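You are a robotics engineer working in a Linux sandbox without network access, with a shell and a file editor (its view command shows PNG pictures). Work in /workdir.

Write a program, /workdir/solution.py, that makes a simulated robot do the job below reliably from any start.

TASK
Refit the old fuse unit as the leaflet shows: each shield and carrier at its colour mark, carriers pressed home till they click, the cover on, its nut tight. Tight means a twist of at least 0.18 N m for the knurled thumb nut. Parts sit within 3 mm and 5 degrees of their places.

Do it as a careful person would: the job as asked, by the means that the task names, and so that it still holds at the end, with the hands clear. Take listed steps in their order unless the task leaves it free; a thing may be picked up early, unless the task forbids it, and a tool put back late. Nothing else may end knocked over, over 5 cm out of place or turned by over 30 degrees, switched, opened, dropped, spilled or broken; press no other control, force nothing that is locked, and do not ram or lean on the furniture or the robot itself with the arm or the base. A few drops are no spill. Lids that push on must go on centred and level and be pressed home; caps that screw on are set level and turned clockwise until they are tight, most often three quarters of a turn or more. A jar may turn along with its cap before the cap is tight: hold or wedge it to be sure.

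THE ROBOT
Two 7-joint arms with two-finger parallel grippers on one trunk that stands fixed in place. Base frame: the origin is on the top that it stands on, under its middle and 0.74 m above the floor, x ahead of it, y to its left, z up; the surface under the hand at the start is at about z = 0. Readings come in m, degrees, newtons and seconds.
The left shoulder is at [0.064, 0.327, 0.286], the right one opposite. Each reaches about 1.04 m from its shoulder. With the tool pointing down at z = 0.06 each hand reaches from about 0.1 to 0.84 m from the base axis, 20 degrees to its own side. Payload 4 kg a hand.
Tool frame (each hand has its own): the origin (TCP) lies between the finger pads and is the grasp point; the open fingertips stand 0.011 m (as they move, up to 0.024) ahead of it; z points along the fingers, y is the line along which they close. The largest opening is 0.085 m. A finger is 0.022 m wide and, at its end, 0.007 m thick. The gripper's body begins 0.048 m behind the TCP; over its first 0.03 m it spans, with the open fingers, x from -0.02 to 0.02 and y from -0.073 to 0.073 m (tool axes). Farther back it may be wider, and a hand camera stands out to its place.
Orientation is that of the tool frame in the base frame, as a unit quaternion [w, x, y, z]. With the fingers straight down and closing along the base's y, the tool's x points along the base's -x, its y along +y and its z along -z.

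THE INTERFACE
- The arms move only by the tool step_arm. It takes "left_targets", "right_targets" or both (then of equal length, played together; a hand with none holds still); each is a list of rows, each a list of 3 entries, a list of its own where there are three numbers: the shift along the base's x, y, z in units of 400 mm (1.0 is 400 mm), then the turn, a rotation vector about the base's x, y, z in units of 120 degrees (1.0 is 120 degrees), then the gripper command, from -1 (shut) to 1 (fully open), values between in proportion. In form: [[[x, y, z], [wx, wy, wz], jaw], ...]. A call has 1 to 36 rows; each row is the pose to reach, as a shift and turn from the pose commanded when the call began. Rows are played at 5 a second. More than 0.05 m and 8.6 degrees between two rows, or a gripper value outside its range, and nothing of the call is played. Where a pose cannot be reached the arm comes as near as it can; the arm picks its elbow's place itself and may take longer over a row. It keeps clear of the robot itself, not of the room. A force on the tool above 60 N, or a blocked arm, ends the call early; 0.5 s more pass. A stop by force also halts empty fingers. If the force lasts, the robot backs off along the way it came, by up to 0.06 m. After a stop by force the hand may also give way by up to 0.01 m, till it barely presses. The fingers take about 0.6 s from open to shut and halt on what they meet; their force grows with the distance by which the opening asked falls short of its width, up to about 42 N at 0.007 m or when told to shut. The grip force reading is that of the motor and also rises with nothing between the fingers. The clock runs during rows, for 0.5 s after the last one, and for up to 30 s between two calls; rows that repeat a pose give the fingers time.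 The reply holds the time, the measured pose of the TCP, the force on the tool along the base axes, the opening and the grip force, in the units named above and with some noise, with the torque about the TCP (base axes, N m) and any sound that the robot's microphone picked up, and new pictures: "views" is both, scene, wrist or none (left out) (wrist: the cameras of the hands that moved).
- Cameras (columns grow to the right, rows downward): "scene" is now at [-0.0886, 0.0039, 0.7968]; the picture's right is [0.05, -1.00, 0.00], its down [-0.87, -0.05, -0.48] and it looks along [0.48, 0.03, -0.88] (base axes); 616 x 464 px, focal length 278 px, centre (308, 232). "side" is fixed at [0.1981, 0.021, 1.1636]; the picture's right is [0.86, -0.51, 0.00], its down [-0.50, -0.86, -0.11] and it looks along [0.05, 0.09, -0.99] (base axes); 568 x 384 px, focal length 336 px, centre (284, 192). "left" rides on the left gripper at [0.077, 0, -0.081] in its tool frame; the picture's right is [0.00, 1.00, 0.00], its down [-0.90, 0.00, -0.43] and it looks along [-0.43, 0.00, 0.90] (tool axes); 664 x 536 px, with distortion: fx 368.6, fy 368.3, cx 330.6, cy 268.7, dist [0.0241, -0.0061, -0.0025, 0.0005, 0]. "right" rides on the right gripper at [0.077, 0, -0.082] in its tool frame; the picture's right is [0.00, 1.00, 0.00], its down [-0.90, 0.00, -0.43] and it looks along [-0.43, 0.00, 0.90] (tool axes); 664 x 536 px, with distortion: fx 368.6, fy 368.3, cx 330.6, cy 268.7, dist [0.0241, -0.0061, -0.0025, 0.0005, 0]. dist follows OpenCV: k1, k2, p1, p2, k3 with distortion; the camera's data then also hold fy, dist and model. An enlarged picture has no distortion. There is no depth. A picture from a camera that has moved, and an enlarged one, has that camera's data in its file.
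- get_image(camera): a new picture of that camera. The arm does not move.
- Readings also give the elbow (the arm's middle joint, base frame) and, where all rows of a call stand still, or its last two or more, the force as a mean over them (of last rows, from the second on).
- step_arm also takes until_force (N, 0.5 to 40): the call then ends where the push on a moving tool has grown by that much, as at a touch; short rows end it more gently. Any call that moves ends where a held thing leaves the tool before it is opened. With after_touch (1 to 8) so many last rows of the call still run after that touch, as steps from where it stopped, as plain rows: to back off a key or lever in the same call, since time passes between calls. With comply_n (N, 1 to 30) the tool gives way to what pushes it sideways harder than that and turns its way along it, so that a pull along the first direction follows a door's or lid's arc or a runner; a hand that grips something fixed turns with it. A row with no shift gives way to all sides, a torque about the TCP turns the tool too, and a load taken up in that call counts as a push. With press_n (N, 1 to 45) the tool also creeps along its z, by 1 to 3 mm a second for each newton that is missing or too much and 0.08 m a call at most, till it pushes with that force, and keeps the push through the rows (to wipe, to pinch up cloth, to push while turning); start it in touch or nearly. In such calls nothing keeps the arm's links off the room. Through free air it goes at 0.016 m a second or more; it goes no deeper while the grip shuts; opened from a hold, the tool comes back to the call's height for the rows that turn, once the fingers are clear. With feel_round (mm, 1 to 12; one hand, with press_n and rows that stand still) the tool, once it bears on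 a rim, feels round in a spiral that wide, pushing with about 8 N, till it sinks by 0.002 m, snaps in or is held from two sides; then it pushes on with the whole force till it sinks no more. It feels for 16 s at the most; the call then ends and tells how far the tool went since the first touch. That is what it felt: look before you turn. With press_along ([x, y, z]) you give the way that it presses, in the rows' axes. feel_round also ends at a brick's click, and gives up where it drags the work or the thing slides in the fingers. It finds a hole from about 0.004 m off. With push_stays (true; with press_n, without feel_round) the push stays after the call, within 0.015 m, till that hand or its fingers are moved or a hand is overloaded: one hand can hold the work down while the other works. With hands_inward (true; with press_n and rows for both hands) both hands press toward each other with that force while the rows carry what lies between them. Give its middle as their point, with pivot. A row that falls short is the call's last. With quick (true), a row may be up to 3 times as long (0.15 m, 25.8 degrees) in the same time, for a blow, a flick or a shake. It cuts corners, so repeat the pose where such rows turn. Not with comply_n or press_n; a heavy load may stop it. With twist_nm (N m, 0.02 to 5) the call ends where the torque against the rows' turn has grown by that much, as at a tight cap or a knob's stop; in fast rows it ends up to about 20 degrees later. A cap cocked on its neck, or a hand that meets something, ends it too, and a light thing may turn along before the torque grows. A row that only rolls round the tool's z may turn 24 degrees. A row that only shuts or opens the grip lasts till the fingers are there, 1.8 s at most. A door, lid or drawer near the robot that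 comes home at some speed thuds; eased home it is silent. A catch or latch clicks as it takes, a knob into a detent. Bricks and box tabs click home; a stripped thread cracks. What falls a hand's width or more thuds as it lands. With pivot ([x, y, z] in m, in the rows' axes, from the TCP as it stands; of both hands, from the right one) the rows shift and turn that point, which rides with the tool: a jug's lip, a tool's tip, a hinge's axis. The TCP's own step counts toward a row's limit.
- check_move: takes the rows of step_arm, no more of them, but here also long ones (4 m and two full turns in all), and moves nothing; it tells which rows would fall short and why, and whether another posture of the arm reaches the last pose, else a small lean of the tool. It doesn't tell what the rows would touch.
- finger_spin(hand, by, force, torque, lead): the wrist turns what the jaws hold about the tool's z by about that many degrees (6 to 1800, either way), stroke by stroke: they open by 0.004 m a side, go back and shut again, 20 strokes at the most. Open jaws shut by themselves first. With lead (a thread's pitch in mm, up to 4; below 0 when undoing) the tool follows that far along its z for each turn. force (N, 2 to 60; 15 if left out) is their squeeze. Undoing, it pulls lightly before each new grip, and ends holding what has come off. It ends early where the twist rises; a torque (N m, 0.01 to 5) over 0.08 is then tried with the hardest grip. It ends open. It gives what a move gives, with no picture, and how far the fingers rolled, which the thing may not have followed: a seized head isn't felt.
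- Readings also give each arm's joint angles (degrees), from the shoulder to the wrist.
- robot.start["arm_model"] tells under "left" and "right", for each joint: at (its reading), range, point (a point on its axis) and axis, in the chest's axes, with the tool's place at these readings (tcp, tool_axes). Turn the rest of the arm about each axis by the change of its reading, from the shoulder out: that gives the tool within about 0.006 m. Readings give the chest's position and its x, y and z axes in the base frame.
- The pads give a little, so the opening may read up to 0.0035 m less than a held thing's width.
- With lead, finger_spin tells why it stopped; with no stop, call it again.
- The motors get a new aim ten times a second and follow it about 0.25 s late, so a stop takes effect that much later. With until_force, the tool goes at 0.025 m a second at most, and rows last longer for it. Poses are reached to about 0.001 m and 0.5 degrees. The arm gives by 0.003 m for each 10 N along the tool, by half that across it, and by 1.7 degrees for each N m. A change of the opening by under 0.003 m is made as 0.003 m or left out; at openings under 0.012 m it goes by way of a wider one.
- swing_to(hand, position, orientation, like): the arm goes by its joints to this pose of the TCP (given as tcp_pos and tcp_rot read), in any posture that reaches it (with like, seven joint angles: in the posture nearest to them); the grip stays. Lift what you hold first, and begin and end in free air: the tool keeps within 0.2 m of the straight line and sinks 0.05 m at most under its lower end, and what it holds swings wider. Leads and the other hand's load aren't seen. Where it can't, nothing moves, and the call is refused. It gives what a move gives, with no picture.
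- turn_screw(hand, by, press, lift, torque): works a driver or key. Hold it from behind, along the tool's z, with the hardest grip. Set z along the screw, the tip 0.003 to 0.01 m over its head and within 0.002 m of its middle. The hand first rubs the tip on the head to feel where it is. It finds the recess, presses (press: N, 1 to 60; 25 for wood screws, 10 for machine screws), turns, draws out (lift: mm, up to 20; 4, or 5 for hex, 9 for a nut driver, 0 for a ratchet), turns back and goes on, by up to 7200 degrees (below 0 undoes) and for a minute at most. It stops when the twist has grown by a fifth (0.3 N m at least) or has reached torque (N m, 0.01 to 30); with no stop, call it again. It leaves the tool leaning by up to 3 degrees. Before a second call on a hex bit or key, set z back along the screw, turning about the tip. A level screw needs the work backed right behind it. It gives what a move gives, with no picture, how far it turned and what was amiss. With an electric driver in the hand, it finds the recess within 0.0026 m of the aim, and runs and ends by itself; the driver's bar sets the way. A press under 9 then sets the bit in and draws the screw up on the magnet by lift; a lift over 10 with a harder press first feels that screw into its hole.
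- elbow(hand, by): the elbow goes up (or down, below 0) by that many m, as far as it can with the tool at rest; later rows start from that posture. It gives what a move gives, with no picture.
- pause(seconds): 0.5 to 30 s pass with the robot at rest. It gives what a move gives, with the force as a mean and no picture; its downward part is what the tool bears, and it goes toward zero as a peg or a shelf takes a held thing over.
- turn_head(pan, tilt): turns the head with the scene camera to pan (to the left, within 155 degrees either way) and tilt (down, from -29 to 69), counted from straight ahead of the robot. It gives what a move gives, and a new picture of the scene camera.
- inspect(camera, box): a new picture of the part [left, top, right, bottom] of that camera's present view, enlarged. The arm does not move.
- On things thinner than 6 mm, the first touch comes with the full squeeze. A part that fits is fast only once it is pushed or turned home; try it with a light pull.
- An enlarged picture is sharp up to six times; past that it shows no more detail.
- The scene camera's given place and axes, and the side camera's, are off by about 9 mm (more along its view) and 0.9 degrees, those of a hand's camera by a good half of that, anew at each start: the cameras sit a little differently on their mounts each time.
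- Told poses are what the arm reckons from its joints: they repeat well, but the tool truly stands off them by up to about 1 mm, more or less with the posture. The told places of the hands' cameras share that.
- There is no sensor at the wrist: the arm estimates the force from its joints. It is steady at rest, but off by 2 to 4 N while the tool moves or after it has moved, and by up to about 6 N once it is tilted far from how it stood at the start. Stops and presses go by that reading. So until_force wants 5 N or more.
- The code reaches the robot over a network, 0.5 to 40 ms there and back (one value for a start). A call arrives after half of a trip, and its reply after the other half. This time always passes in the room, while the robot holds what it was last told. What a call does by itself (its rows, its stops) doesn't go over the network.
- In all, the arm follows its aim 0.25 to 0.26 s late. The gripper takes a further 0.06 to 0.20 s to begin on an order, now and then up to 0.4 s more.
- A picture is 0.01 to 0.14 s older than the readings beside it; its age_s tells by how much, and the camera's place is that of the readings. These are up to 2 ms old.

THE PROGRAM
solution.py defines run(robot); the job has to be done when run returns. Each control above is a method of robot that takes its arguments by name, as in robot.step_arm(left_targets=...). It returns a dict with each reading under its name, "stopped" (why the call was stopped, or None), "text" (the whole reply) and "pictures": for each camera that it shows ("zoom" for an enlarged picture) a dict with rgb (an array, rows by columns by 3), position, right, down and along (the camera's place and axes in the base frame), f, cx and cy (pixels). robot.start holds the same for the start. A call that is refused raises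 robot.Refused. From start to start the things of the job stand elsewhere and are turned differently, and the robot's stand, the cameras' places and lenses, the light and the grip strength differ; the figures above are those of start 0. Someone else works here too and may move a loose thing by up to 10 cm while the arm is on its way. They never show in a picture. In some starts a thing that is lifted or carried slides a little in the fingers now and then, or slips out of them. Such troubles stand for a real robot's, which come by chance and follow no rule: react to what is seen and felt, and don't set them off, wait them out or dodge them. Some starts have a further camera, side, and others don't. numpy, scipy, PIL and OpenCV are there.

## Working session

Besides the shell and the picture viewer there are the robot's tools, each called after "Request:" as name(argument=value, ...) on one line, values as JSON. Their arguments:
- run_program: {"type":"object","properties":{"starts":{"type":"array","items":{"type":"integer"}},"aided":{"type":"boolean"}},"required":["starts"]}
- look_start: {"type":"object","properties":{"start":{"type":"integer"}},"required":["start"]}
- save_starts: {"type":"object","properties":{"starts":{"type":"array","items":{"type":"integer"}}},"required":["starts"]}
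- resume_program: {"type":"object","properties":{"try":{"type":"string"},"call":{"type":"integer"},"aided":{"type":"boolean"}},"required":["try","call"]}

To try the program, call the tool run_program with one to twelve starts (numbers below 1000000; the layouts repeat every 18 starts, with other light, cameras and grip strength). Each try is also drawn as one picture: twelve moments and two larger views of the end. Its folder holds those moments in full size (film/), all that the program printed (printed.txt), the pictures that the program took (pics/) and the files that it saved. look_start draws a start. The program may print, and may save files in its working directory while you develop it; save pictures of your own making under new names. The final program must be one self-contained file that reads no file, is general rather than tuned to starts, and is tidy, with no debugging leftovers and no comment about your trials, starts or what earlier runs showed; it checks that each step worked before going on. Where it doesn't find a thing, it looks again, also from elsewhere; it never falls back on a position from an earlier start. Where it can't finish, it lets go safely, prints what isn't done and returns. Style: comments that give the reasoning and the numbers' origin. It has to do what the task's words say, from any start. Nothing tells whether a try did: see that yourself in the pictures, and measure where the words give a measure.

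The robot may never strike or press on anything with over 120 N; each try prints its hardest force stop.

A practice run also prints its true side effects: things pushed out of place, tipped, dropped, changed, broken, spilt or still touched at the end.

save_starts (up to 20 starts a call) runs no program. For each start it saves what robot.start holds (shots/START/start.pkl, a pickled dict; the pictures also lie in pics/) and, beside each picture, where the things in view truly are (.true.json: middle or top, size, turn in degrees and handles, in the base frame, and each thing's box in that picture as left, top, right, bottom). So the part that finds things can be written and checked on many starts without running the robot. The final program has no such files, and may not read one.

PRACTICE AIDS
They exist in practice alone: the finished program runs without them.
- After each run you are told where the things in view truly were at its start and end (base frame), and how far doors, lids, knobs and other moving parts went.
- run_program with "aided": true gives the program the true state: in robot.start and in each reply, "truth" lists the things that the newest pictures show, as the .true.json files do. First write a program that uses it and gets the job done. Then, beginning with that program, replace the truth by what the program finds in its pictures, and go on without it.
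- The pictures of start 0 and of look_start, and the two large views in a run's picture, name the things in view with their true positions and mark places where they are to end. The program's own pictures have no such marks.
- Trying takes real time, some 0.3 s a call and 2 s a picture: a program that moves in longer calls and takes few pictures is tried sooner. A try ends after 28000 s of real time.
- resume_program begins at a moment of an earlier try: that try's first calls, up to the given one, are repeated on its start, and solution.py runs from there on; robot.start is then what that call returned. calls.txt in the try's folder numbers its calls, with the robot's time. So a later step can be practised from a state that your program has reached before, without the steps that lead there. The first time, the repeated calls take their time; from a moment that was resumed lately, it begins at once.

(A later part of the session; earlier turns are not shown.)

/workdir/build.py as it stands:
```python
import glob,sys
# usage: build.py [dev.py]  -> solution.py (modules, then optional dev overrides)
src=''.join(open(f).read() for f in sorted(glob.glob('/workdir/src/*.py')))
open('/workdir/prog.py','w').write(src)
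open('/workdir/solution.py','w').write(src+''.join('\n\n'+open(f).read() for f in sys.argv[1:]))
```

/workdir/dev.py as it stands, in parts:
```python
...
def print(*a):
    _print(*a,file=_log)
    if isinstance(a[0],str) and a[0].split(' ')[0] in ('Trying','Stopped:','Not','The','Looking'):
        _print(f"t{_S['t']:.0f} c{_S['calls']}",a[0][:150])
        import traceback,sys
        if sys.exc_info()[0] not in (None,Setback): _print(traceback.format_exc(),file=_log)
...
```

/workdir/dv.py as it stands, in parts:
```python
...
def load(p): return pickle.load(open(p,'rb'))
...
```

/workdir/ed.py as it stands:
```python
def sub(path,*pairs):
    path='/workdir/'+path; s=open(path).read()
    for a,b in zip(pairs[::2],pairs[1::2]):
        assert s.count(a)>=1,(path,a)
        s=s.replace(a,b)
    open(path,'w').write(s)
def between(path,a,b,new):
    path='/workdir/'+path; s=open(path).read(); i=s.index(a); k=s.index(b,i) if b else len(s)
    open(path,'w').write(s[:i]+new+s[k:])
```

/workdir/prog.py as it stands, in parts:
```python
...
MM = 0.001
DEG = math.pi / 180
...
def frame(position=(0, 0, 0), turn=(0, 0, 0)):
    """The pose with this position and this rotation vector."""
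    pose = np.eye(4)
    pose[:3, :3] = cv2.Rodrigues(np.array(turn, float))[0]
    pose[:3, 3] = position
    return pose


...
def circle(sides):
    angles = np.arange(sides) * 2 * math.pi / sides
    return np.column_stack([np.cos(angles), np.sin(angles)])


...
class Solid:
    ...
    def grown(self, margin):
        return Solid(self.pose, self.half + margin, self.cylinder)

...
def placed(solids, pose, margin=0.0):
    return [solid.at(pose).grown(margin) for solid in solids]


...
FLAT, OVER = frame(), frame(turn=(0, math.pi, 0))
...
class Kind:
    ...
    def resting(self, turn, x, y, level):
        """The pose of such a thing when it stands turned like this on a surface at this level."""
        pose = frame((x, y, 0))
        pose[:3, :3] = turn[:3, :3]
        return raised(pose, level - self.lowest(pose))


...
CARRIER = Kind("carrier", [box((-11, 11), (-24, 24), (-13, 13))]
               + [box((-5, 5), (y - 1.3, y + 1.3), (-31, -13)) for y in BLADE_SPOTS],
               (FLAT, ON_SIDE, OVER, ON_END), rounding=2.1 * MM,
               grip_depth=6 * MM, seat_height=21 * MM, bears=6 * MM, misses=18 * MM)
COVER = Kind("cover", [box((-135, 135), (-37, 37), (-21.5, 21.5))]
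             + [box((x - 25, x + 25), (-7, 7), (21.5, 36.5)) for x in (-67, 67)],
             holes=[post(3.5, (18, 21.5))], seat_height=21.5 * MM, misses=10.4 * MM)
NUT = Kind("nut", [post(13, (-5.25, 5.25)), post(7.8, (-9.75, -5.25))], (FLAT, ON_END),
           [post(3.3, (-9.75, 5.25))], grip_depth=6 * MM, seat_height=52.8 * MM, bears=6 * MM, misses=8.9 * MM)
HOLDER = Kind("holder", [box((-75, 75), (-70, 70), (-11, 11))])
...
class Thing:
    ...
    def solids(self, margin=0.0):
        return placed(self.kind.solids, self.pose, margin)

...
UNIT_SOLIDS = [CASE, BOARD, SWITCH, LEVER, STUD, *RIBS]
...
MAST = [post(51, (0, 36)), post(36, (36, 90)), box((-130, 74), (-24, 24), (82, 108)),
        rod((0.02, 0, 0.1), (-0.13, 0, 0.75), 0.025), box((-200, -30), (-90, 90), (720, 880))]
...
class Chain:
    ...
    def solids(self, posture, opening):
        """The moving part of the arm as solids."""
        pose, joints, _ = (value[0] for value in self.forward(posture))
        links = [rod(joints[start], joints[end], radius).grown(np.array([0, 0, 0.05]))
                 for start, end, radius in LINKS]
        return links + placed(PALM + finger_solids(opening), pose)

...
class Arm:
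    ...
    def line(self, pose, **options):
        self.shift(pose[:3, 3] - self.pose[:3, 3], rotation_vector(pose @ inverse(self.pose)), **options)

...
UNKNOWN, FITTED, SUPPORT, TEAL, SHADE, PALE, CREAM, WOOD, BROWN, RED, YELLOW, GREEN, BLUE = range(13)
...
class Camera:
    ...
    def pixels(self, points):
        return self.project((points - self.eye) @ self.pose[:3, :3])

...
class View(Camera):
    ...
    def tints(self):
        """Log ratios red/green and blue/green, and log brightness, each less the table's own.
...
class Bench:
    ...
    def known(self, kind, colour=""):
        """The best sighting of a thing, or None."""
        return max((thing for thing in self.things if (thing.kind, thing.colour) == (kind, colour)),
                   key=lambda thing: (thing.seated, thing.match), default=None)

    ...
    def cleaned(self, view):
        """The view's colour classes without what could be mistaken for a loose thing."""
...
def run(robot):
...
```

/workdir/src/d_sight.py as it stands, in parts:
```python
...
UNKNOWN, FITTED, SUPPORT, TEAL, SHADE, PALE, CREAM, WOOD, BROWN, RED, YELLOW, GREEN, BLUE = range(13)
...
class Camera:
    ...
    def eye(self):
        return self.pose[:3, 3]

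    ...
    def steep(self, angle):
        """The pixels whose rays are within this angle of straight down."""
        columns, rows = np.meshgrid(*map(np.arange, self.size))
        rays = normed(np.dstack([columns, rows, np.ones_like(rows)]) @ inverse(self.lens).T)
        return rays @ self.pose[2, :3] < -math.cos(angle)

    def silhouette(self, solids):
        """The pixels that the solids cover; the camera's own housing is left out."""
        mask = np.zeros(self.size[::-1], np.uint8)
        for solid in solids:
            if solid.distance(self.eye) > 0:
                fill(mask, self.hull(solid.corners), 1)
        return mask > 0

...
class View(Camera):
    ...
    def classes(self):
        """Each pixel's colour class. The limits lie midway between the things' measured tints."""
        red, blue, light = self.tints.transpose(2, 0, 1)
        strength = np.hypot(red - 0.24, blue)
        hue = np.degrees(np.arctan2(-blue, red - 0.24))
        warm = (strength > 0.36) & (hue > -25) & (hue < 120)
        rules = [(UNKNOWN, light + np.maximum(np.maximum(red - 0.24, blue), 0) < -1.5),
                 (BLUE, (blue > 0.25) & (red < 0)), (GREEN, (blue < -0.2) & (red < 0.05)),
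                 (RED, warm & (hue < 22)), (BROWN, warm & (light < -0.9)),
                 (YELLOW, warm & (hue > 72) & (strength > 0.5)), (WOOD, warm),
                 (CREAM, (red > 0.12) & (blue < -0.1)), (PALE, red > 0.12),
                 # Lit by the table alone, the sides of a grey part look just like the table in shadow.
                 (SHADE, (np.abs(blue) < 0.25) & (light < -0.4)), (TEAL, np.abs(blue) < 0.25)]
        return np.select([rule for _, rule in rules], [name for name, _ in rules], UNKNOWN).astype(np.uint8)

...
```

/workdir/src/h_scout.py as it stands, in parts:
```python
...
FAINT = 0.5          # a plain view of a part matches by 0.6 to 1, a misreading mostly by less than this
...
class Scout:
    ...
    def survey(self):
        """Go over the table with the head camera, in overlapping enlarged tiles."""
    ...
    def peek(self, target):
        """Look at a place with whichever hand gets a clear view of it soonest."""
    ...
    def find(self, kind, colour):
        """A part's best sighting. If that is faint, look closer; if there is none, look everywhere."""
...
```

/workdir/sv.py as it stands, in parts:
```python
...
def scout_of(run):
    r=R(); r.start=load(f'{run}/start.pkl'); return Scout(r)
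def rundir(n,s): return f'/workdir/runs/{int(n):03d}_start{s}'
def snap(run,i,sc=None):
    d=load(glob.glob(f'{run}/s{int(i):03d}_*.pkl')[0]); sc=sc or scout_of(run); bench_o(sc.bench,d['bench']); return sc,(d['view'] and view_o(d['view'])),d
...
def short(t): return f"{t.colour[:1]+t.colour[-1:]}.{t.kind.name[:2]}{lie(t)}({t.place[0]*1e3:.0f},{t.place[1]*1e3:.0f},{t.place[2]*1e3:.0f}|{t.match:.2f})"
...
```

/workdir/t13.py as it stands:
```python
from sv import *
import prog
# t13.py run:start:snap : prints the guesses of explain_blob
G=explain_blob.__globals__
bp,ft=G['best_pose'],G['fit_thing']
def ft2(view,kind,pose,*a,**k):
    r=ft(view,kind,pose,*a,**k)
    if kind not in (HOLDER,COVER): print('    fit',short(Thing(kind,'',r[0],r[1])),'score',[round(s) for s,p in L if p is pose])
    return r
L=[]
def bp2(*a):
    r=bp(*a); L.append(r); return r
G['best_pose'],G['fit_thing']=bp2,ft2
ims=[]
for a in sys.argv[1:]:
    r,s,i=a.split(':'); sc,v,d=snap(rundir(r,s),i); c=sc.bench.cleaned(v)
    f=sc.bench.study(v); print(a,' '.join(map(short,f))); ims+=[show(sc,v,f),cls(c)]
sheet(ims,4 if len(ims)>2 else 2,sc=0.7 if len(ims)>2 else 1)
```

```bash
cd /workdir && export OMP_NUM_THREADS=1 OPENBLAS_NUM_THREADS=1 && cat > t33.py <<'E'
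from sv import *
R=pickle.load(open('t32.pkl','rb'))
col={'red':(0,0,255),'cover':(60,60,60),'holder':(0,140,255),'nut':(0,200,0),'yellow':(255,120,0)}
ims=[]
for head in (True,False):
    im=np.full((600,800,3),255,np.uint8); im2=im.copy()
    for x in np.arange(0,2.6,.25): cv2.line(im,(int(x*300),0),(int(x*300),600),(220,220,220)); cv2.putText(im,str(x),(int(x*300),595),0,.4,(0,0,0))
    for y in np.arange(-.5,2.1,.25): cv2.line(im,(0,int(480-y*230)),(800,int(480-y*230)),(220,220,220)); cv2.putText(im,str(y),(0,int(480-y*230)),0,.4,(0,0,0))
    for r in R:
        if r[2]!=head: continue
        for red,blue,light in r[4][:25]:
            cv2.circle(im,(int((red-.24)*300),int(480+blue*230)),1,col[r[3]],-1)
    cv2.line(im,(0,480),(int(2.5*math.cos(22*DEG)*300),int(480-2.5*math.sin(22*DEG)*230)),(0,0,0))
    ims.append(im)
cv2.imwrite('v/a.png',np.hstack(ims))
for head in (True,False):
  for name in col:
    A=np.array([np.median(r[4],0) for r in R if r[2]==head and r[3]==name])
    hue=np.degrees(np.arctan2(-A[:,1],A[:,0]-.24))
    print(head,name,len(A),'red',np.percentile(A[:,0]-.24,[0,2,50,98,100]).round(2),'hue',np.percentile(hue,[0,2,50,98,100]).round(),'light',np.percentile(A[:,2],[0,2,50,98,100]).round(2))
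sc,v,d=snap(rundir(30,45),147); 
t=CARRIER.resting(FLAT,.267,-.06,.004); p=v.pixels(t[:3,3]+[0,0,.013]).astype(int); print(p)
T=v.tints[p[1]-4:p[1]+5,p[0]-4:p[0]+5].reshape(-1,3); print(np.median(T,0)-[.24,0,0], v.image[p[1],p[0]])
E
python3 t33.py
```

```text
True red 108 red [1.24 1.29 1.67 1.82 1.96] hue [ 3.  5. 13. 23. 41.] light [-2.17 -1.87 -1.55 -1.21 -1.16]
True cover 140 red [0.33 0.35 0.43 0.51 0.52] hue [47. 48. 59. 69. 70.] light [-1.93 -1.65 -1.36 -1.28 -1.26]
True holder 139 red [0.24 0.25 0.28 0.34 0.36] hue [57. 59. 63. 69. 71.] light [-0.72 -0.49 -0.2  -0.04 -0.03]
True nut 17 red [0.21 0.22 0.26 0.28 0.28] hue [76. 76. 80. 81. 81.] light [-0.55 -0.52 -0.27 -0.09 -0.09]
True yellow 160 red [0.1  0.14 0.17 0.21 0.25] hue [82. 83. 85. 86. 87.] light [-0.36 -0.24  0.14  0.26  0.29]
False red 184 red [0.85 0.92 1.5  1.84 2.09] hue [-1.  0.  9. 30. 37.] light [-3.03 -2.33 -1.45 -0.76 -0.62]
False cover 170 red [0.03 0.08 0.4  0.48 0.51] hue [18. 23. 59. 73. 86.] light [-1.83 -1.77 -1.47 -0.56 -0.46]
False holder 389 red [0.06 0.19 0.25 0.3  0.31] hue [53. 56. 62. 77. 81.] light [-1.28 -0.91 -0.14  0.08  0.17]
False nut 123 red [-0.02  0.    0.2   0.27  0.27] hue [65. 71. 78. 90. 91.] light [-0.78 -0.58  0.09  0.34  0.39]
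False yellow 222 red [-0.01  0.04  0.16  0.21  0.25] hue [78. 79. 85. 89. 91.] light [-1.9  -0.57  0.1   0.32  0.39]
[218 318]
[ 1.87 -0.83 -1.66] [152.  22.   8.]
```

View /workdir/v/a.png

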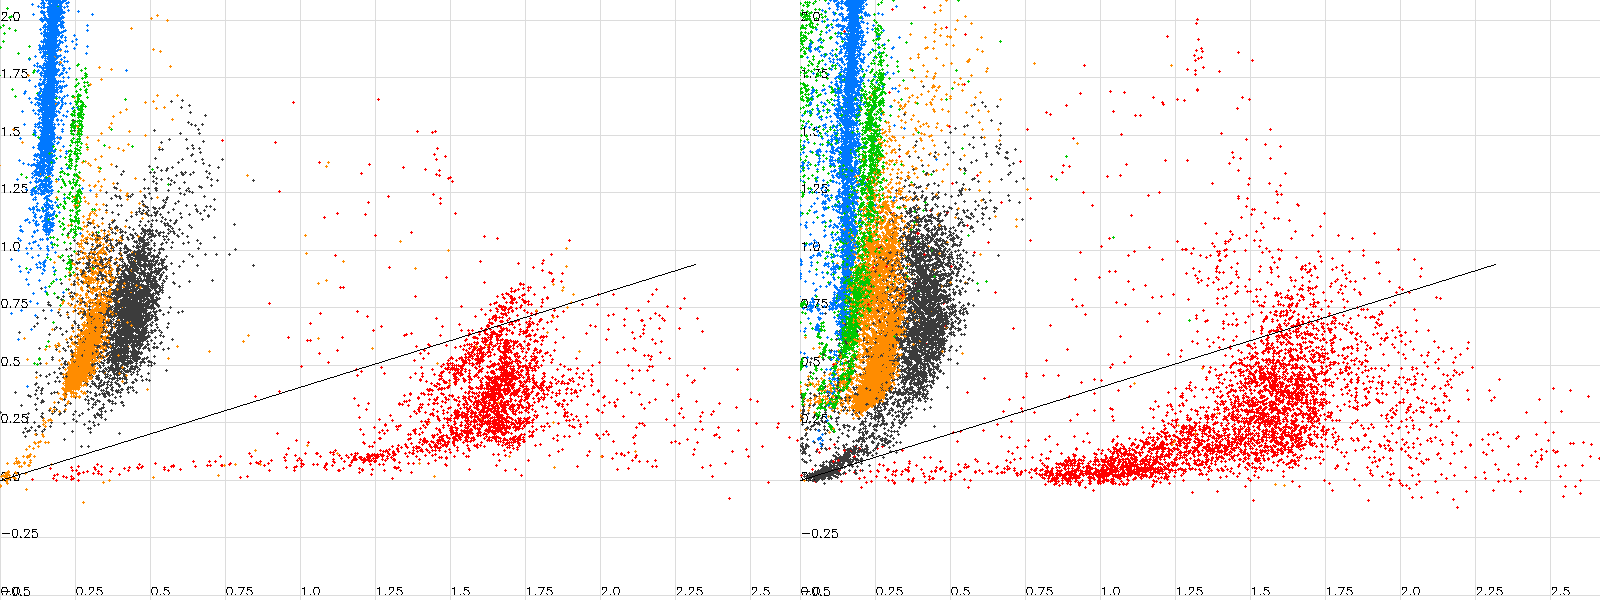

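```bash
cd /workdir && export OMP_NUM_THREADS=1 OPENBLAS_NUM_THREADS=1 && python3 - <<'E'
from ed import *
sub('src/d_sight.py','''                 (RED, warm & (hue < 22)), (BROWN''','''                 (RED, (red > 1.1) | (warm & (hue < 22))), (BROWN''')
E
python3 build.py; python3 t13.py 30:45:147 30:45:148 30:45:14 | grep -v fit; cat > t34.py <<'E'
# share of own class within known things
from sv import *
from multiprocessing import Pool
def one(run):
    sc=scout_of(run); out=[]
    fs=sorted(glob.glob(f'{run}/s*_study.pkl'))
    for f in fs[:45]:
        i=int(os.path.basename(f)[1:4]); _,v,d=snap(run,i,sc)
        if not d.get('k',{}).get('small',True): continue
        b=sc.bench; c=b.cleaned(v)
        for t in b.things:
            if t.match<0.6 or t.seated: continue
            name=t.kind.name if t.kind in (COVER,HOLDER,NUT) else t.colour
            m=v.silhouette([t.solids()[0].grown(-2.5*MM)])
            for o in b.things:
                if o is not t and o.kind is not HOLDER: m&=~v.silhouette(o.solids(4*MM))
            hid=v.silhouette(placed(MAST,frame(),8*MM)+[s for a in b.arms for s in a.chain.foot+a.chain.solids(a.posture,a.opening)]+placed(UNIT_SOLIDS,b.unit,4*MM))
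            m&=~hid&v.steep(56*DEG)
            if m.sum()<80: continue
            out.append((run[-11:].strip('/'),i,v.eye[2]>0.7,name,np.bincount(v.classes[m],minlength=13)/m.sum(),np.median(v.tints[m],0)))
    return out
if __name__=='__main__':
    runs=[r for n in sys.argv[1:] for r in sorted(glob.glob(f'/workdir/runs/{int(n):03d}_start*'))]
    R=sum(Pool(4).map(one,runs,1),[]); pickle.dump(R,open('t34.pkl','wb'))
    own={'red':[RED],'green':[GREEN],'blue':[BLUE],'yellow':[YELLOW],'white':[PALE,CREAM],'grey':[PALE,CREAM],'nut':[YELLOW],'cover':[BROWN],'holder':[WOOD]}
    N='UNK FIT SUP TEAL SHADE PALE CREAM WOOD BROWN RED YEL GRN BLUE'.split()
    for head in (True,False):
        for n,o in own.items():
            A=sorted([r for r in R if r[2]==head and r[3]==n and r[4][TEAL]<.5],key=lambda r:r[4][o].sum())
            print(head,n,len(A),np.percentile([r[4][o].sum() for r in A],[0,2,10,50]).round(2),[(r[0],r[1],N[np.argmax(r[4])]) for r in A[:3]])
E
time python3 t34.py 20 21 27 28 30
```

```text
30:45:147 .hoF(327,-90,10|0.99) rd.caF(266,-60,34|0.94) .nuF(271,-234,10|1.00)
30:45:148 .hoF(327,-90,9|0.92) rd.caF(266,-61,34|0.93) .nuF(271,-234,10|1.00)
30:45:14 .hoF(326,-90,10|0.82) rd.caF(266,-60,35|0.94) be.caF(387,-119,35|0.86) we.caF(363,-71,35|0.97) yw.caF(339,-24,35|0.98) .nuF(271,-234,10|1.00)
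True red 102 [0.89 0.9  0.95 1.  ] [('021_start17', 12, 'RED'), ('021_start17', 14, 'RED'), ('021_start17', 13, 'RED')]
True green 126 [0.83 0.84 0.93 1.  ] [('021_start17', 13, 'GRN'), ('021_start17', 12, 'GRN'), ('021_start17', 14, 'GRN')]
True blue 99 [0.77 0.79 0.91 1.  ] [('027_start24', 13, 'BLUE'), ('027_start24', 14, 'BLUE'), ('030_start45', 15, 'BLUE')]
True yellow 154 [0.96 0.97 0.99 1.  ] [('020_start11', 14, 'YEL'), ('027_start29', 69, 'YEL'), ('027_start26', 10, 'YEL')]
True white 135 [0.96 0.97 0.99 1.  ] [('028_start34', 15, 'PALE'), ('021_start17', 12, 'PALE'), ('021_start17', 14, 'PALE')]
True grey 41 [0.59 0.72 0.86 0.94] [('021_start15', 64, 'PALE'), ('028_start35', 14, 'PALE'), ('021_start17', 12, 'PALE')]
True nut 17 [0.85 0.86 0.88 0.94] [('028_start34', 16, 'YEL'), ('021_start16', 16, 'YEL'), ('028_start35', 14, 'YEL')]
True cover 122 [0.   0.01 0.67 0.89] [('027_start18', 121, 'UNK'), ('027_start20', 12, 'UNK'), ('028_start31', 10, 'UNK')]
True holder 143 [0.53 0.59 0.73 0.89] [('030_start45', 12, 'WOOD'), ('020_start9', 11, 'WOOD'), ('027_start27', 11, 'WOOD')]
False red 155 [0.61 0.75 0.91 1.  ] [('027_start18', 25, 'RED'), ('030_start45', 22, 'RED'), ('028_start36', 49, 'RED')]
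False green 135 [0.4  0.81 0.87 0.99] [('021_start16', 113, 'GRN'), ('021_start12', 15, 'GRN'), ('027_start21', 77, 'GRN')]
False blue 246 [0.43 0.74 0.84 0.98] [('028_start34', 130, 'BLUE'), ('028_start34', 123, 'BLUE'), ('021_start16', 17, 'BLUE')]
False yellow 162 [0.9  0.93 0.95 0.99] [('027_start23', 19, 'YEL'), ('021_start14', 30, 'YEL'), ('028_start32', 15, 'YEL')]
False white 124 [0.72 0.82 0.94 1.  ] [('021_start16', 38, 'PALE'), ('028_start35', 127, 'PALE'), ('028_start34', 41, 'PALE')]
False grey 186 [0.   0.07 0.5  0.83] [('020_start10', 17, 'SHADE'), ('021_start16', 113, 'BROWN'), ('027_start18', 32, 'SHADE')]
False nut 128 [0.04 0.11 0.5  0.94] [('027_start29', 70, 'CREAM'), ('027_start29', 62, 'CREAM'), ('027_start24', 148, 'CREAM')]
False cover 189 [0.   0.   0.04 0.66] [('021_start14', 19, 'UNK'), ('021_start14', 47, 'UNK'), ('027_start19', 58, 'UNK')]
False holder 393 [0.   0.05 0.55 0.92] [('027_start19', 79, 'BROWN'), ('027_start21', 16, 'BROWN'), ('027_start28', 140, 'YEL')]
real	2m21.712s
user	4m9.331s
sys	0m25.163s
```

```bash
cd /workdir && export OMP_NUM_THREADS=1 OPENBLAS_NUM_THREADS=1; python3 t13.py 27:18:121 27:20:12 28:31:10 21:14:19 | grep -v fit; python3 - <<'E'
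from sv import *
R=pickle.load(open('t34.pkl','rb'))
A=[r for r in R if r[3]=='cover' and r[4][UNKNOWN]>.4]
print(len(A),len([r for r in R if r[3]=='cover']))
for r in A: print(r[0],r[1],r[2],r[4][UNKNOWN].round(2),r[5].round(2))
E
```

```text
27:18:121 .hoF(380,-268,10|0.33) gy.caS(141,-114,11|0.90)
27:20:12 .hoF(306,-460,11|0.77) rd.caS(137,-276,11|0.96) gn.shF(294,105,6|1.00) be.shF(196,107,6|1.00) we.shF(145,14,6|0.79) we.caF(348,-459,35|0.81) yw.caF(335,-366,31|0.67)
28:31:10 rd.shF(353,363,6|0.62) gn.shF(210,114,6|1.00) be.shF(68,100,6|1.00) gy.shF(290,315,6|0.88) yw.shF(279,222,6|0.96)
21:14:19 rd.shF(365,576,6|1.00) be.shF(198,451,6|0.73) gy.shF(264,566,6|0.86)
66 312
020_start10 27 False 0.96 [ 0.36 -0.96 -2.04]
020_start10 56 False 0.68 [ 0.54 -1.   -1.97]
020_start6 16 False 0.72 [ 0.19 -0.57 -1.75]
020_start6 34 False 0.56 [ 0.54 -0.86 -1.89]
020_start6 54 False 0.57 [ 0.58 -0.91 -1.91]
020_start6 59 False 0.47 [ 0.65 -0.82 -1.9 ]
020_start6 86 False 0.44 [ 0.37 -0.19 -1.19]
020_start6 102 False 0.44 [ 0.43 -0.51 -1.48]
020_start7 42 False 0.93 [ 0.54 -1.06 -2.03]
020_start8 35 False 0.9 [ 0.49 -0.85 -2.11]
020_start9 55 False 0.66 [ 0.47 -0.51 -1.9 ]
021_start14 19 False 1.0 [-0.11 -0.09 -1.91]
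021_start14 47 False 1.0 [ 0.42 -0.35 -2.16]
021_start16 61 False 0.62 [ 0.53 -0.74 -1.86]
021_start17 24 False 0.44 [ 0.56 -0.85 -1.8 ]
027_start18 10 True 0.64 [ 0.56 -0.65 -1.92]
027_start18 12 True 0.98 [ 0.63 -0.83 -2.21]
027_start18 32 False 0.54 [ 0.66 -0.88 -1.95]
027_start18 66 False 0.47 [ 0.5  -0.58 -1.75]
027_start18 119 True 0.66 [ 0.42 -0.52 -1.79]
027_start18 121 True 1.0 [ 0.64 -0.81 -2.27]
027_start19 31 False 0.53 [ 0.62 -0.78 -1.85]
027_start19 58 False 1.0 [-0.24 -0.29 -1.88]
027_start20 12 True 1.0 [ 0.29 -0.96 -2.04]
027_start20 87 False 0.81 [-0.31 -0.3  -1.6 ]
027_start20 100 False 1.0 [ 0.26 -0.89 -2.33]
027_start21 55 False 0.95 [ 0.47 -0.88 -1.9 ]
027_start22 47 False 0.89 [ 0.47 -0.43 -1.98]
027_start22 50 False 0.54 [ 0.51 -0.48 -1.81]
027_start22 61 False 0.46 [ 0.48 -0.36 -1.61]
027_start22 71 False 0.92 [ 0.34 -0.52 -2.06]
027_start23 25 False 0.47 [ 0.59 -0.78 -1.82]
027_start23 46 False 0.96 [ 0.5  -0.73 -2.16]
027_start24 16 False 0.56 [ 0.09 -0.37 -1.68]
027_start24 35 False 0.52 [ 0.53 -0.76 -1.84]
027_start24 58 False 0.46 [ 0.58 -0.79 -1.8 ]
027_start24 63 False 0.47 [ 0.51 -0.72 -1.78]
027_start24 120 False 0.54 [ 0.34 -0.64 -1.86]
027_start26 15 False 0.45 [-0.3  -0.09 -1.48]
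027_start26 38 False 0.82 [ 0.5  -0.88 -2.06]
027_start27 16 False 0.98 [-0.15 -0.12 -2.11]
027_start27 19 False 0.64 [ 0.41 -0.25 -1.92]
027_start27 72 False 0.92 [ 0.2  -0.31 -2.13]
027_start28 28 False 0.41 [ 0.32 -0.18 -1.24]
027_start28 42 False 0.74 [ 0.5 -0.8 -2. ]
027_start28 63 False 0.53 [ 0.6  -0.88 -1.89]
028_start30 86 False 0.79 [ 0.37 -0.53 -1.78]
028_start31 10 True 1.0 [ 0.22 -0.71 -1.92]
028_start32 16 False 0.86 [-0.14 -0.39 -1.92]
028_start32 19 False 0.74 [-0.2  -0.42 -2.14]
028_start32 52 False 1.0 [ 0.49 -0.83 -2.3 ]
028_start33 41 False 0.43 [ 0.62 -1.03 -1.82]
028_start35 25 False 0.43 [ 0.65 -0.64 -1.86]
028_start36 12 True 0.43 [ 0.62 -0.8  -1.81]
028_start36 15 False 0.45 [ 0.58 -0.58 -1.82]
028_start36 65 False 0.43 [ 0.51 -0.68 -1.73]
028_start37 31 False 0.54 [ 0.67 -0.76 -1.97]
028_start37 76 False 0.42 [ 0.65 -0.7  -1.7 ]
028_start38 10 True 0.57 [ 0.5  -0.88 -1.8 ]
028_start39 61 False 1.0 [ 0.3  -0.72 -2.07]
028_start40 54 False 0.94 [ 0.4  -0.54 -1.97]
028_start40 94 False 0.54 [ 0.53 -0.55 -1.85]
030_start45 17 False 0.97 [ 0.09 -0.75 -2.12]
030_start45 19 False 0.86 [-0.02 -0.32 -1.8 ]
030_start45 26 False 0.63 [ 0.52 -0.9  -1.92]
030_start45 150 False 0.98 [ 0.24 -0.82 -2.1 ]
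```

View /workdir/v/a.png

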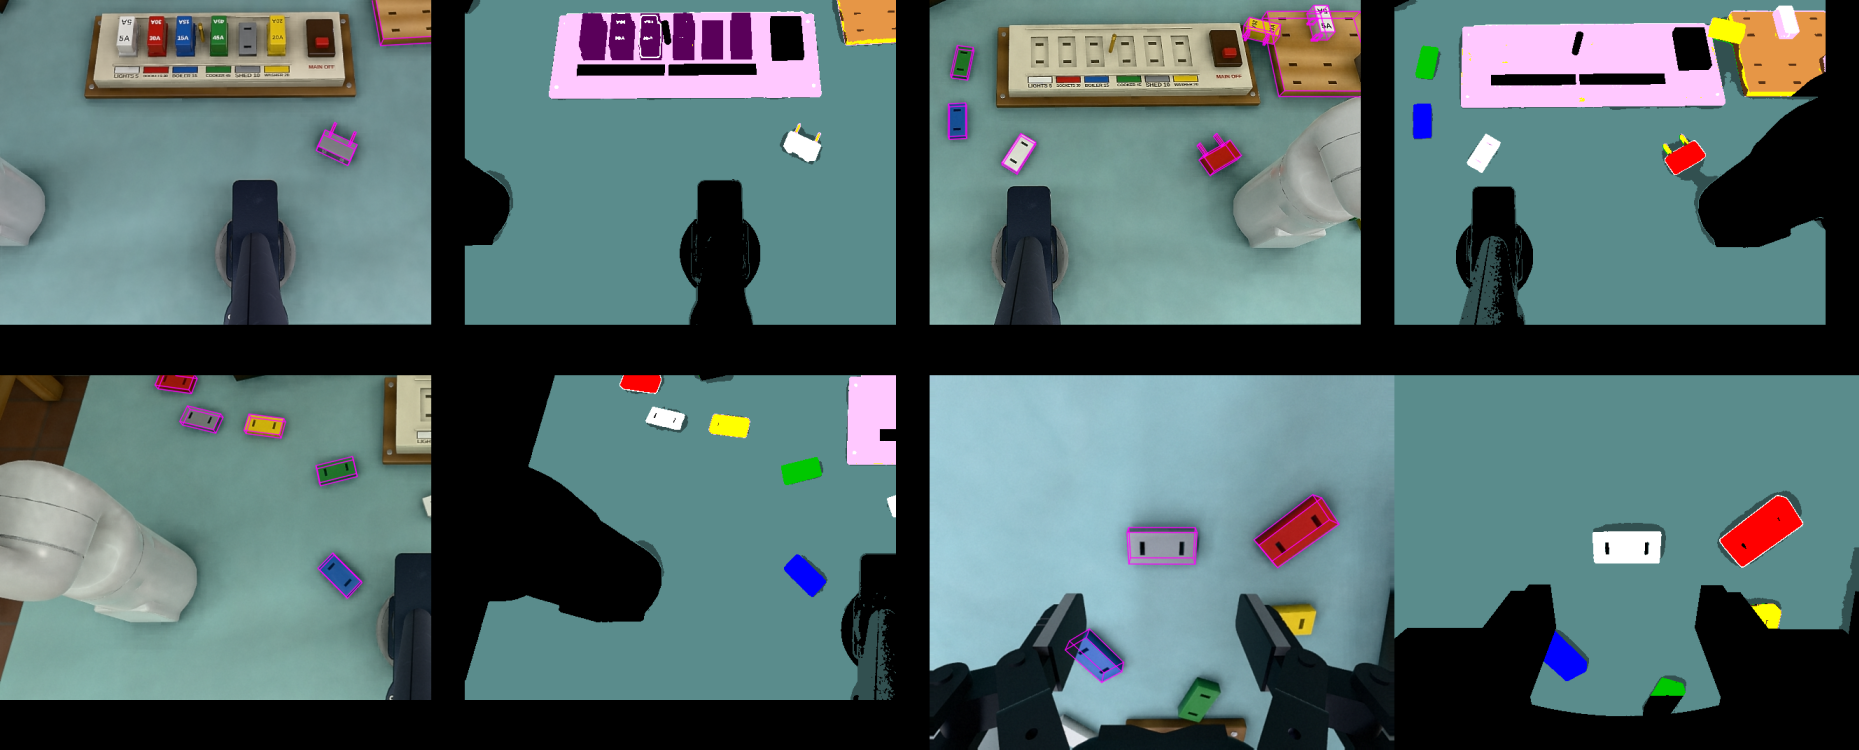

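```bash
cd /workdir && export OMP_NUM_THREADS=1 OPENBLAS_NUM_THREADS=1 && python3 - <<'E'
from ed import *
between('src/h_scout.py','    def search(self','    def find(self','''    def hiding_places(self):
        """Where a part may be that a survey has missed: on unseen table, or else on something large."""
        bench = self.bench
        # The most promising place has much unseen table round it, and lies before the robot, near the unit.
        spans = np.linalg.norm(bench.cells - bench.unit[:3, 3], axis=2)
        likely = np.exp(-(spans / 0.55) ** 4 - ((bench.cells[..., 0] - 0.3) / 0.3) ** 6)
        unseen = bench.unseen()
        for _ in range(12):
            unseen &= bench.unseen()
            if unseen.any():
                promise = cv2.GaussianBlur(unseen * likely, (0, 0), 4) * unseen
                target = bench.cells.reshape(-1, 3)[np.argmax(promise)]
                unseen &= np.linalg.norm(bench.cells - target, axis=2) > 0.06
                yield target
        yield from [thing.place for thing in bench.things if thing.kind in (HOLDER, COVER)]
        yield bench.unit[:3, 3]

    def search(self, wanted, least_match=FAINT):
        """Survey the table; then, while any of these parts is missing, peek at where it may hide."""
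        self.survey()
        for target in self.hiding_places():
            sightings = [self.bench.known(*part) for part in wanted]
            if all(thing and thing.match >= least_match for thing in sightings):
                return
            self.peek(target)

''')
E
python3 build.py; python3 - <<'E'
import pickle,numpy as np
R=pickle.load(open('/workdir/pe_b3.pkl','rb'))
for head,lim in ((False,5),(True,9)):
    A=[r for r in R if r[2]==head]; B=[r for r in A if r[5]>lim]
    print('base','head' if head else 'hand',len(A),'bad',len(B),'bad>0.5:',sum(r[4]>0.5 for r in B),round(np.mean([r[4] for r in A if r[5]<=lim]),3))
E
time python3 pe.py c1 20 21
```

```text
base hand 810 bad 18 bad>0.5: 2 0.851
base head 523 bad 31 bad>0.5: 14 0.868
hand 574 bad 17 bad with match>0.5: 5 mean match of good 0.845
head 358 bad 17 bad with match>0.5: 8 mean match of good 0.867
real	2m49.613s
user	5m31.152s
sys	0m2.853s
```

```bash
cd /workdir && python3 - <<'E'
import pickle,numpy as np,collections
A=pickle.load(open('/workdir/pe_b3.pkl','rb')); B=pickle.load(open('/workdir/pe_c1.pkl','rb'))
print(collections.Counter(r[0] for r in A)); print(collections.Counter(r[0] for r in B))
runs={r[0] for r in B}
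for n,R in (('base',A),('new',B)):
    print(n)
    for r in R:
        if r[0] in runs and r[5]>(9 if r[2] else 5) and r[4]>.5: print('  ',r[0],r[1],r[2],r[3],round(r[5],1))
E
ls -la pe_*.pkl
```

```text
Counter({'021_start15': 102, '016_start3': 88, '020_start10': 88, '021_start17': 86, '021_start12': 80, '016_start4': 79, '020_start9': 77, '021_start16': 77, '020_start6': 75, '020_start11': 72, '021_start13': 71, '020_start8': 70, '016_start2': 68, '016_start0': 64, '021_start14': 63, '016_start1': 60, '020_start7': 58, '016_start5': 55})
Counter({'021_start15': 104, '021_start17': 90, '020_start10': 88, '021_start12': 80, '020_start9': 79, '021_start16': 77, '020_start6': 75, '020_start11': 73, '021_start13': 71, '020_start8': 70, '021_start14': 63, '020_start7': 62})
base
   020_start11 9 True we.caF(72,-102,31|0.61) 461.5
   020_start11 11 True we.caF(72,-102,31|0.58) 461.5
   020_start6 12 True gy.caF(9,194,31|0.60) 371.4
   020_start9 11 True gn.caF(110,-1,31|0.54) 13.0
   020_start9 12 True gn.caF(110,-1,31|0.50) 13.0
   020_start9 13 True gn.caF(110,-1,31|0.51) 13.0
   020_start9 14 True gn.caF(110,-1,31|0.51) 13.0
   021_start12 12 True rd.caS(384,128,11|0.52) 460.4
   021_start15 75 False rd.caF(230,-502,31|0.74) 5.1
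   021_start15 116 False rd.caF(229,-505,31|0.50) 5.0
new
   020_start11 9 True we.caF(72,-102,31|0.61) 461.5
   020_start11 11 True we.caF(72,-102,31|0.58) 461.5
   020_start6 12 True gy.caF(9,194,31|0.60) 371.4
   020_start9 11 True gn.caF(110,-1,31|0.54) 13.0
   020_start9 12 True gn.caF(110,-1,31|0.50) 13.0
   020_start9 13 True gn.caF(110,-1,31|0.51) 13.0
   020_start9 14 True gn.caF(110,-1,31|0.51) 13.0
   021_start12 12 True rd.caS(384,128,11|0.52) 460.4
   021_start15 19 False rd.caF(232,-496,31|0.66) 7.8
   021_start15 75 False rd.caF(230,-502,31|0.76) 5.1
   021_start15 78 False rd.caF(229,-502,31|0.80) 5.7
   021_start15 84 False rd.caF(229,-501,31|0.50) 6.0
   021_start15 116 False rd.caF(229,-505,31|0.72) 5.0
-rw-r--r-- 1 agent agent 111021 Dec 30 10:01 pe_b2.pkl
-rw-r--r-- 1 agent agent 114839 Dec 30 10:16 pe_b3.pkl
-rw-r--r-- 1 agent agent 111198 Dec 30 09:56 pe_base.pkl
-rw-r--r-- 1 agent agent  80587 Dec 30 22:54 pe_c1.pkl
```

```bash
cd /workdir && export OMP_NUM_THREADS=1 OPENBLAS_NUM_THREADS=1 && python3 t13.py 21:15:19 21:15:78 | grep -v "  fit"; python3 - <<'E'
from sv import *
for i in (19,78):
    sc,v,d=snap(rundir(21,15),i)
    print([short(t) for t in sc.bench.things if t.kind in(HOLDER,) or t.colour=='red'])
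    print([(x['name'],np.round(x['centre'],3)) for x in d['truth'] if 'carrier' in x['name'] or 'holder' in x['name']])
E
```

```text
21:15:19 .hoF(304,-557,10|0.46) rd.caF(232,-496,31|0.66) be.caS(445,-643,11|0.89) gy.caS(317,-649,11|0.87) .nuF(373,-759,10|0.94)
21:15:78 .hoF(305,-558,10|0.48) rd.caF(229,-502,31|0.80) we.caF(346,-558,35|1.00) yw.caF(346,-505,35|0.85)
['rd.caF(233,-501,31|0.91)', '.hoF(304,-557,10|0.74)', 'rd.shF(328,153,6|0.99)']
[('fuse carrier', array([ 0.35, -0.56,  0.03])), ('fuse carrier', array([ 0.23, -0.5 ,  0.03])), ('fuse carrier', array([ 0.45, -0.64,  0.01])), ('fuse carrier', array([ 0.12, -0.57,  0.01])), ('fuse carrier', array([ 0.32, -0.66,  0.01])), ('fuse carrier', array([ 0.35, -0.51,  0.03])), ('carrier holder', array([ 0.3 , -0.56,  0.01]))]
['rd.shF(295,-159,44|0.92)', '.hoF(304,-558,10|0.81)', 'rd.caF(230,-502,31|0.81)']
[('fuse carrier', array([ 0.35, -0.56,  0.03])), ('fuse carrier', array([ 0.23, -0.5 ,  0.03])), ('fuse carrier', array([ 0.45, -0.64,  0.01])), ('fuse carrier', array([ 0.12, -0.57,  0.01])), ('fuse carrier', array([ 0.32, -0.66,  0.01])), ('fuse carrier', array([ 0.35, -0.51,  0.03])), ('carrier holder', array([ 0.3 , -0.56,  0.01]))]
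```

View /workdir/v/a.png

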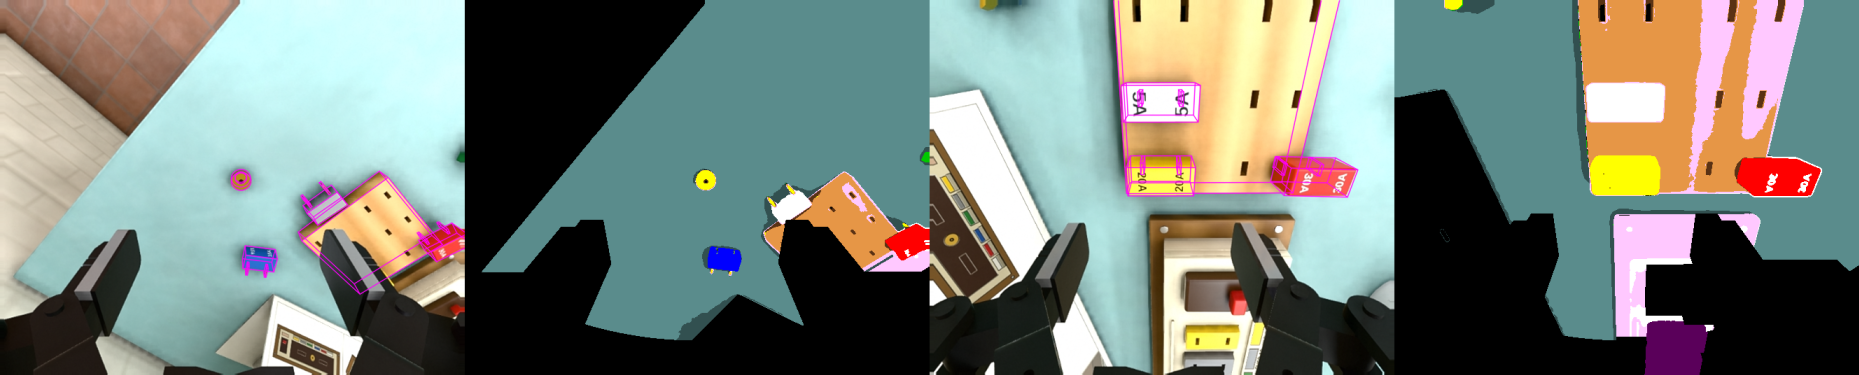

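```bash
cd /workdir && python3 build.py && awk 'length>120' solution.py | wc -l && grep -n "open(\|pickle\|snap\.py\|truth" solution.py; python3 -m pyflakes solution.py 2>/dev/null | head; cp solution.py v/solution_032.py; rm -rf src_032; cp -r src src_032
```

```text
0
```

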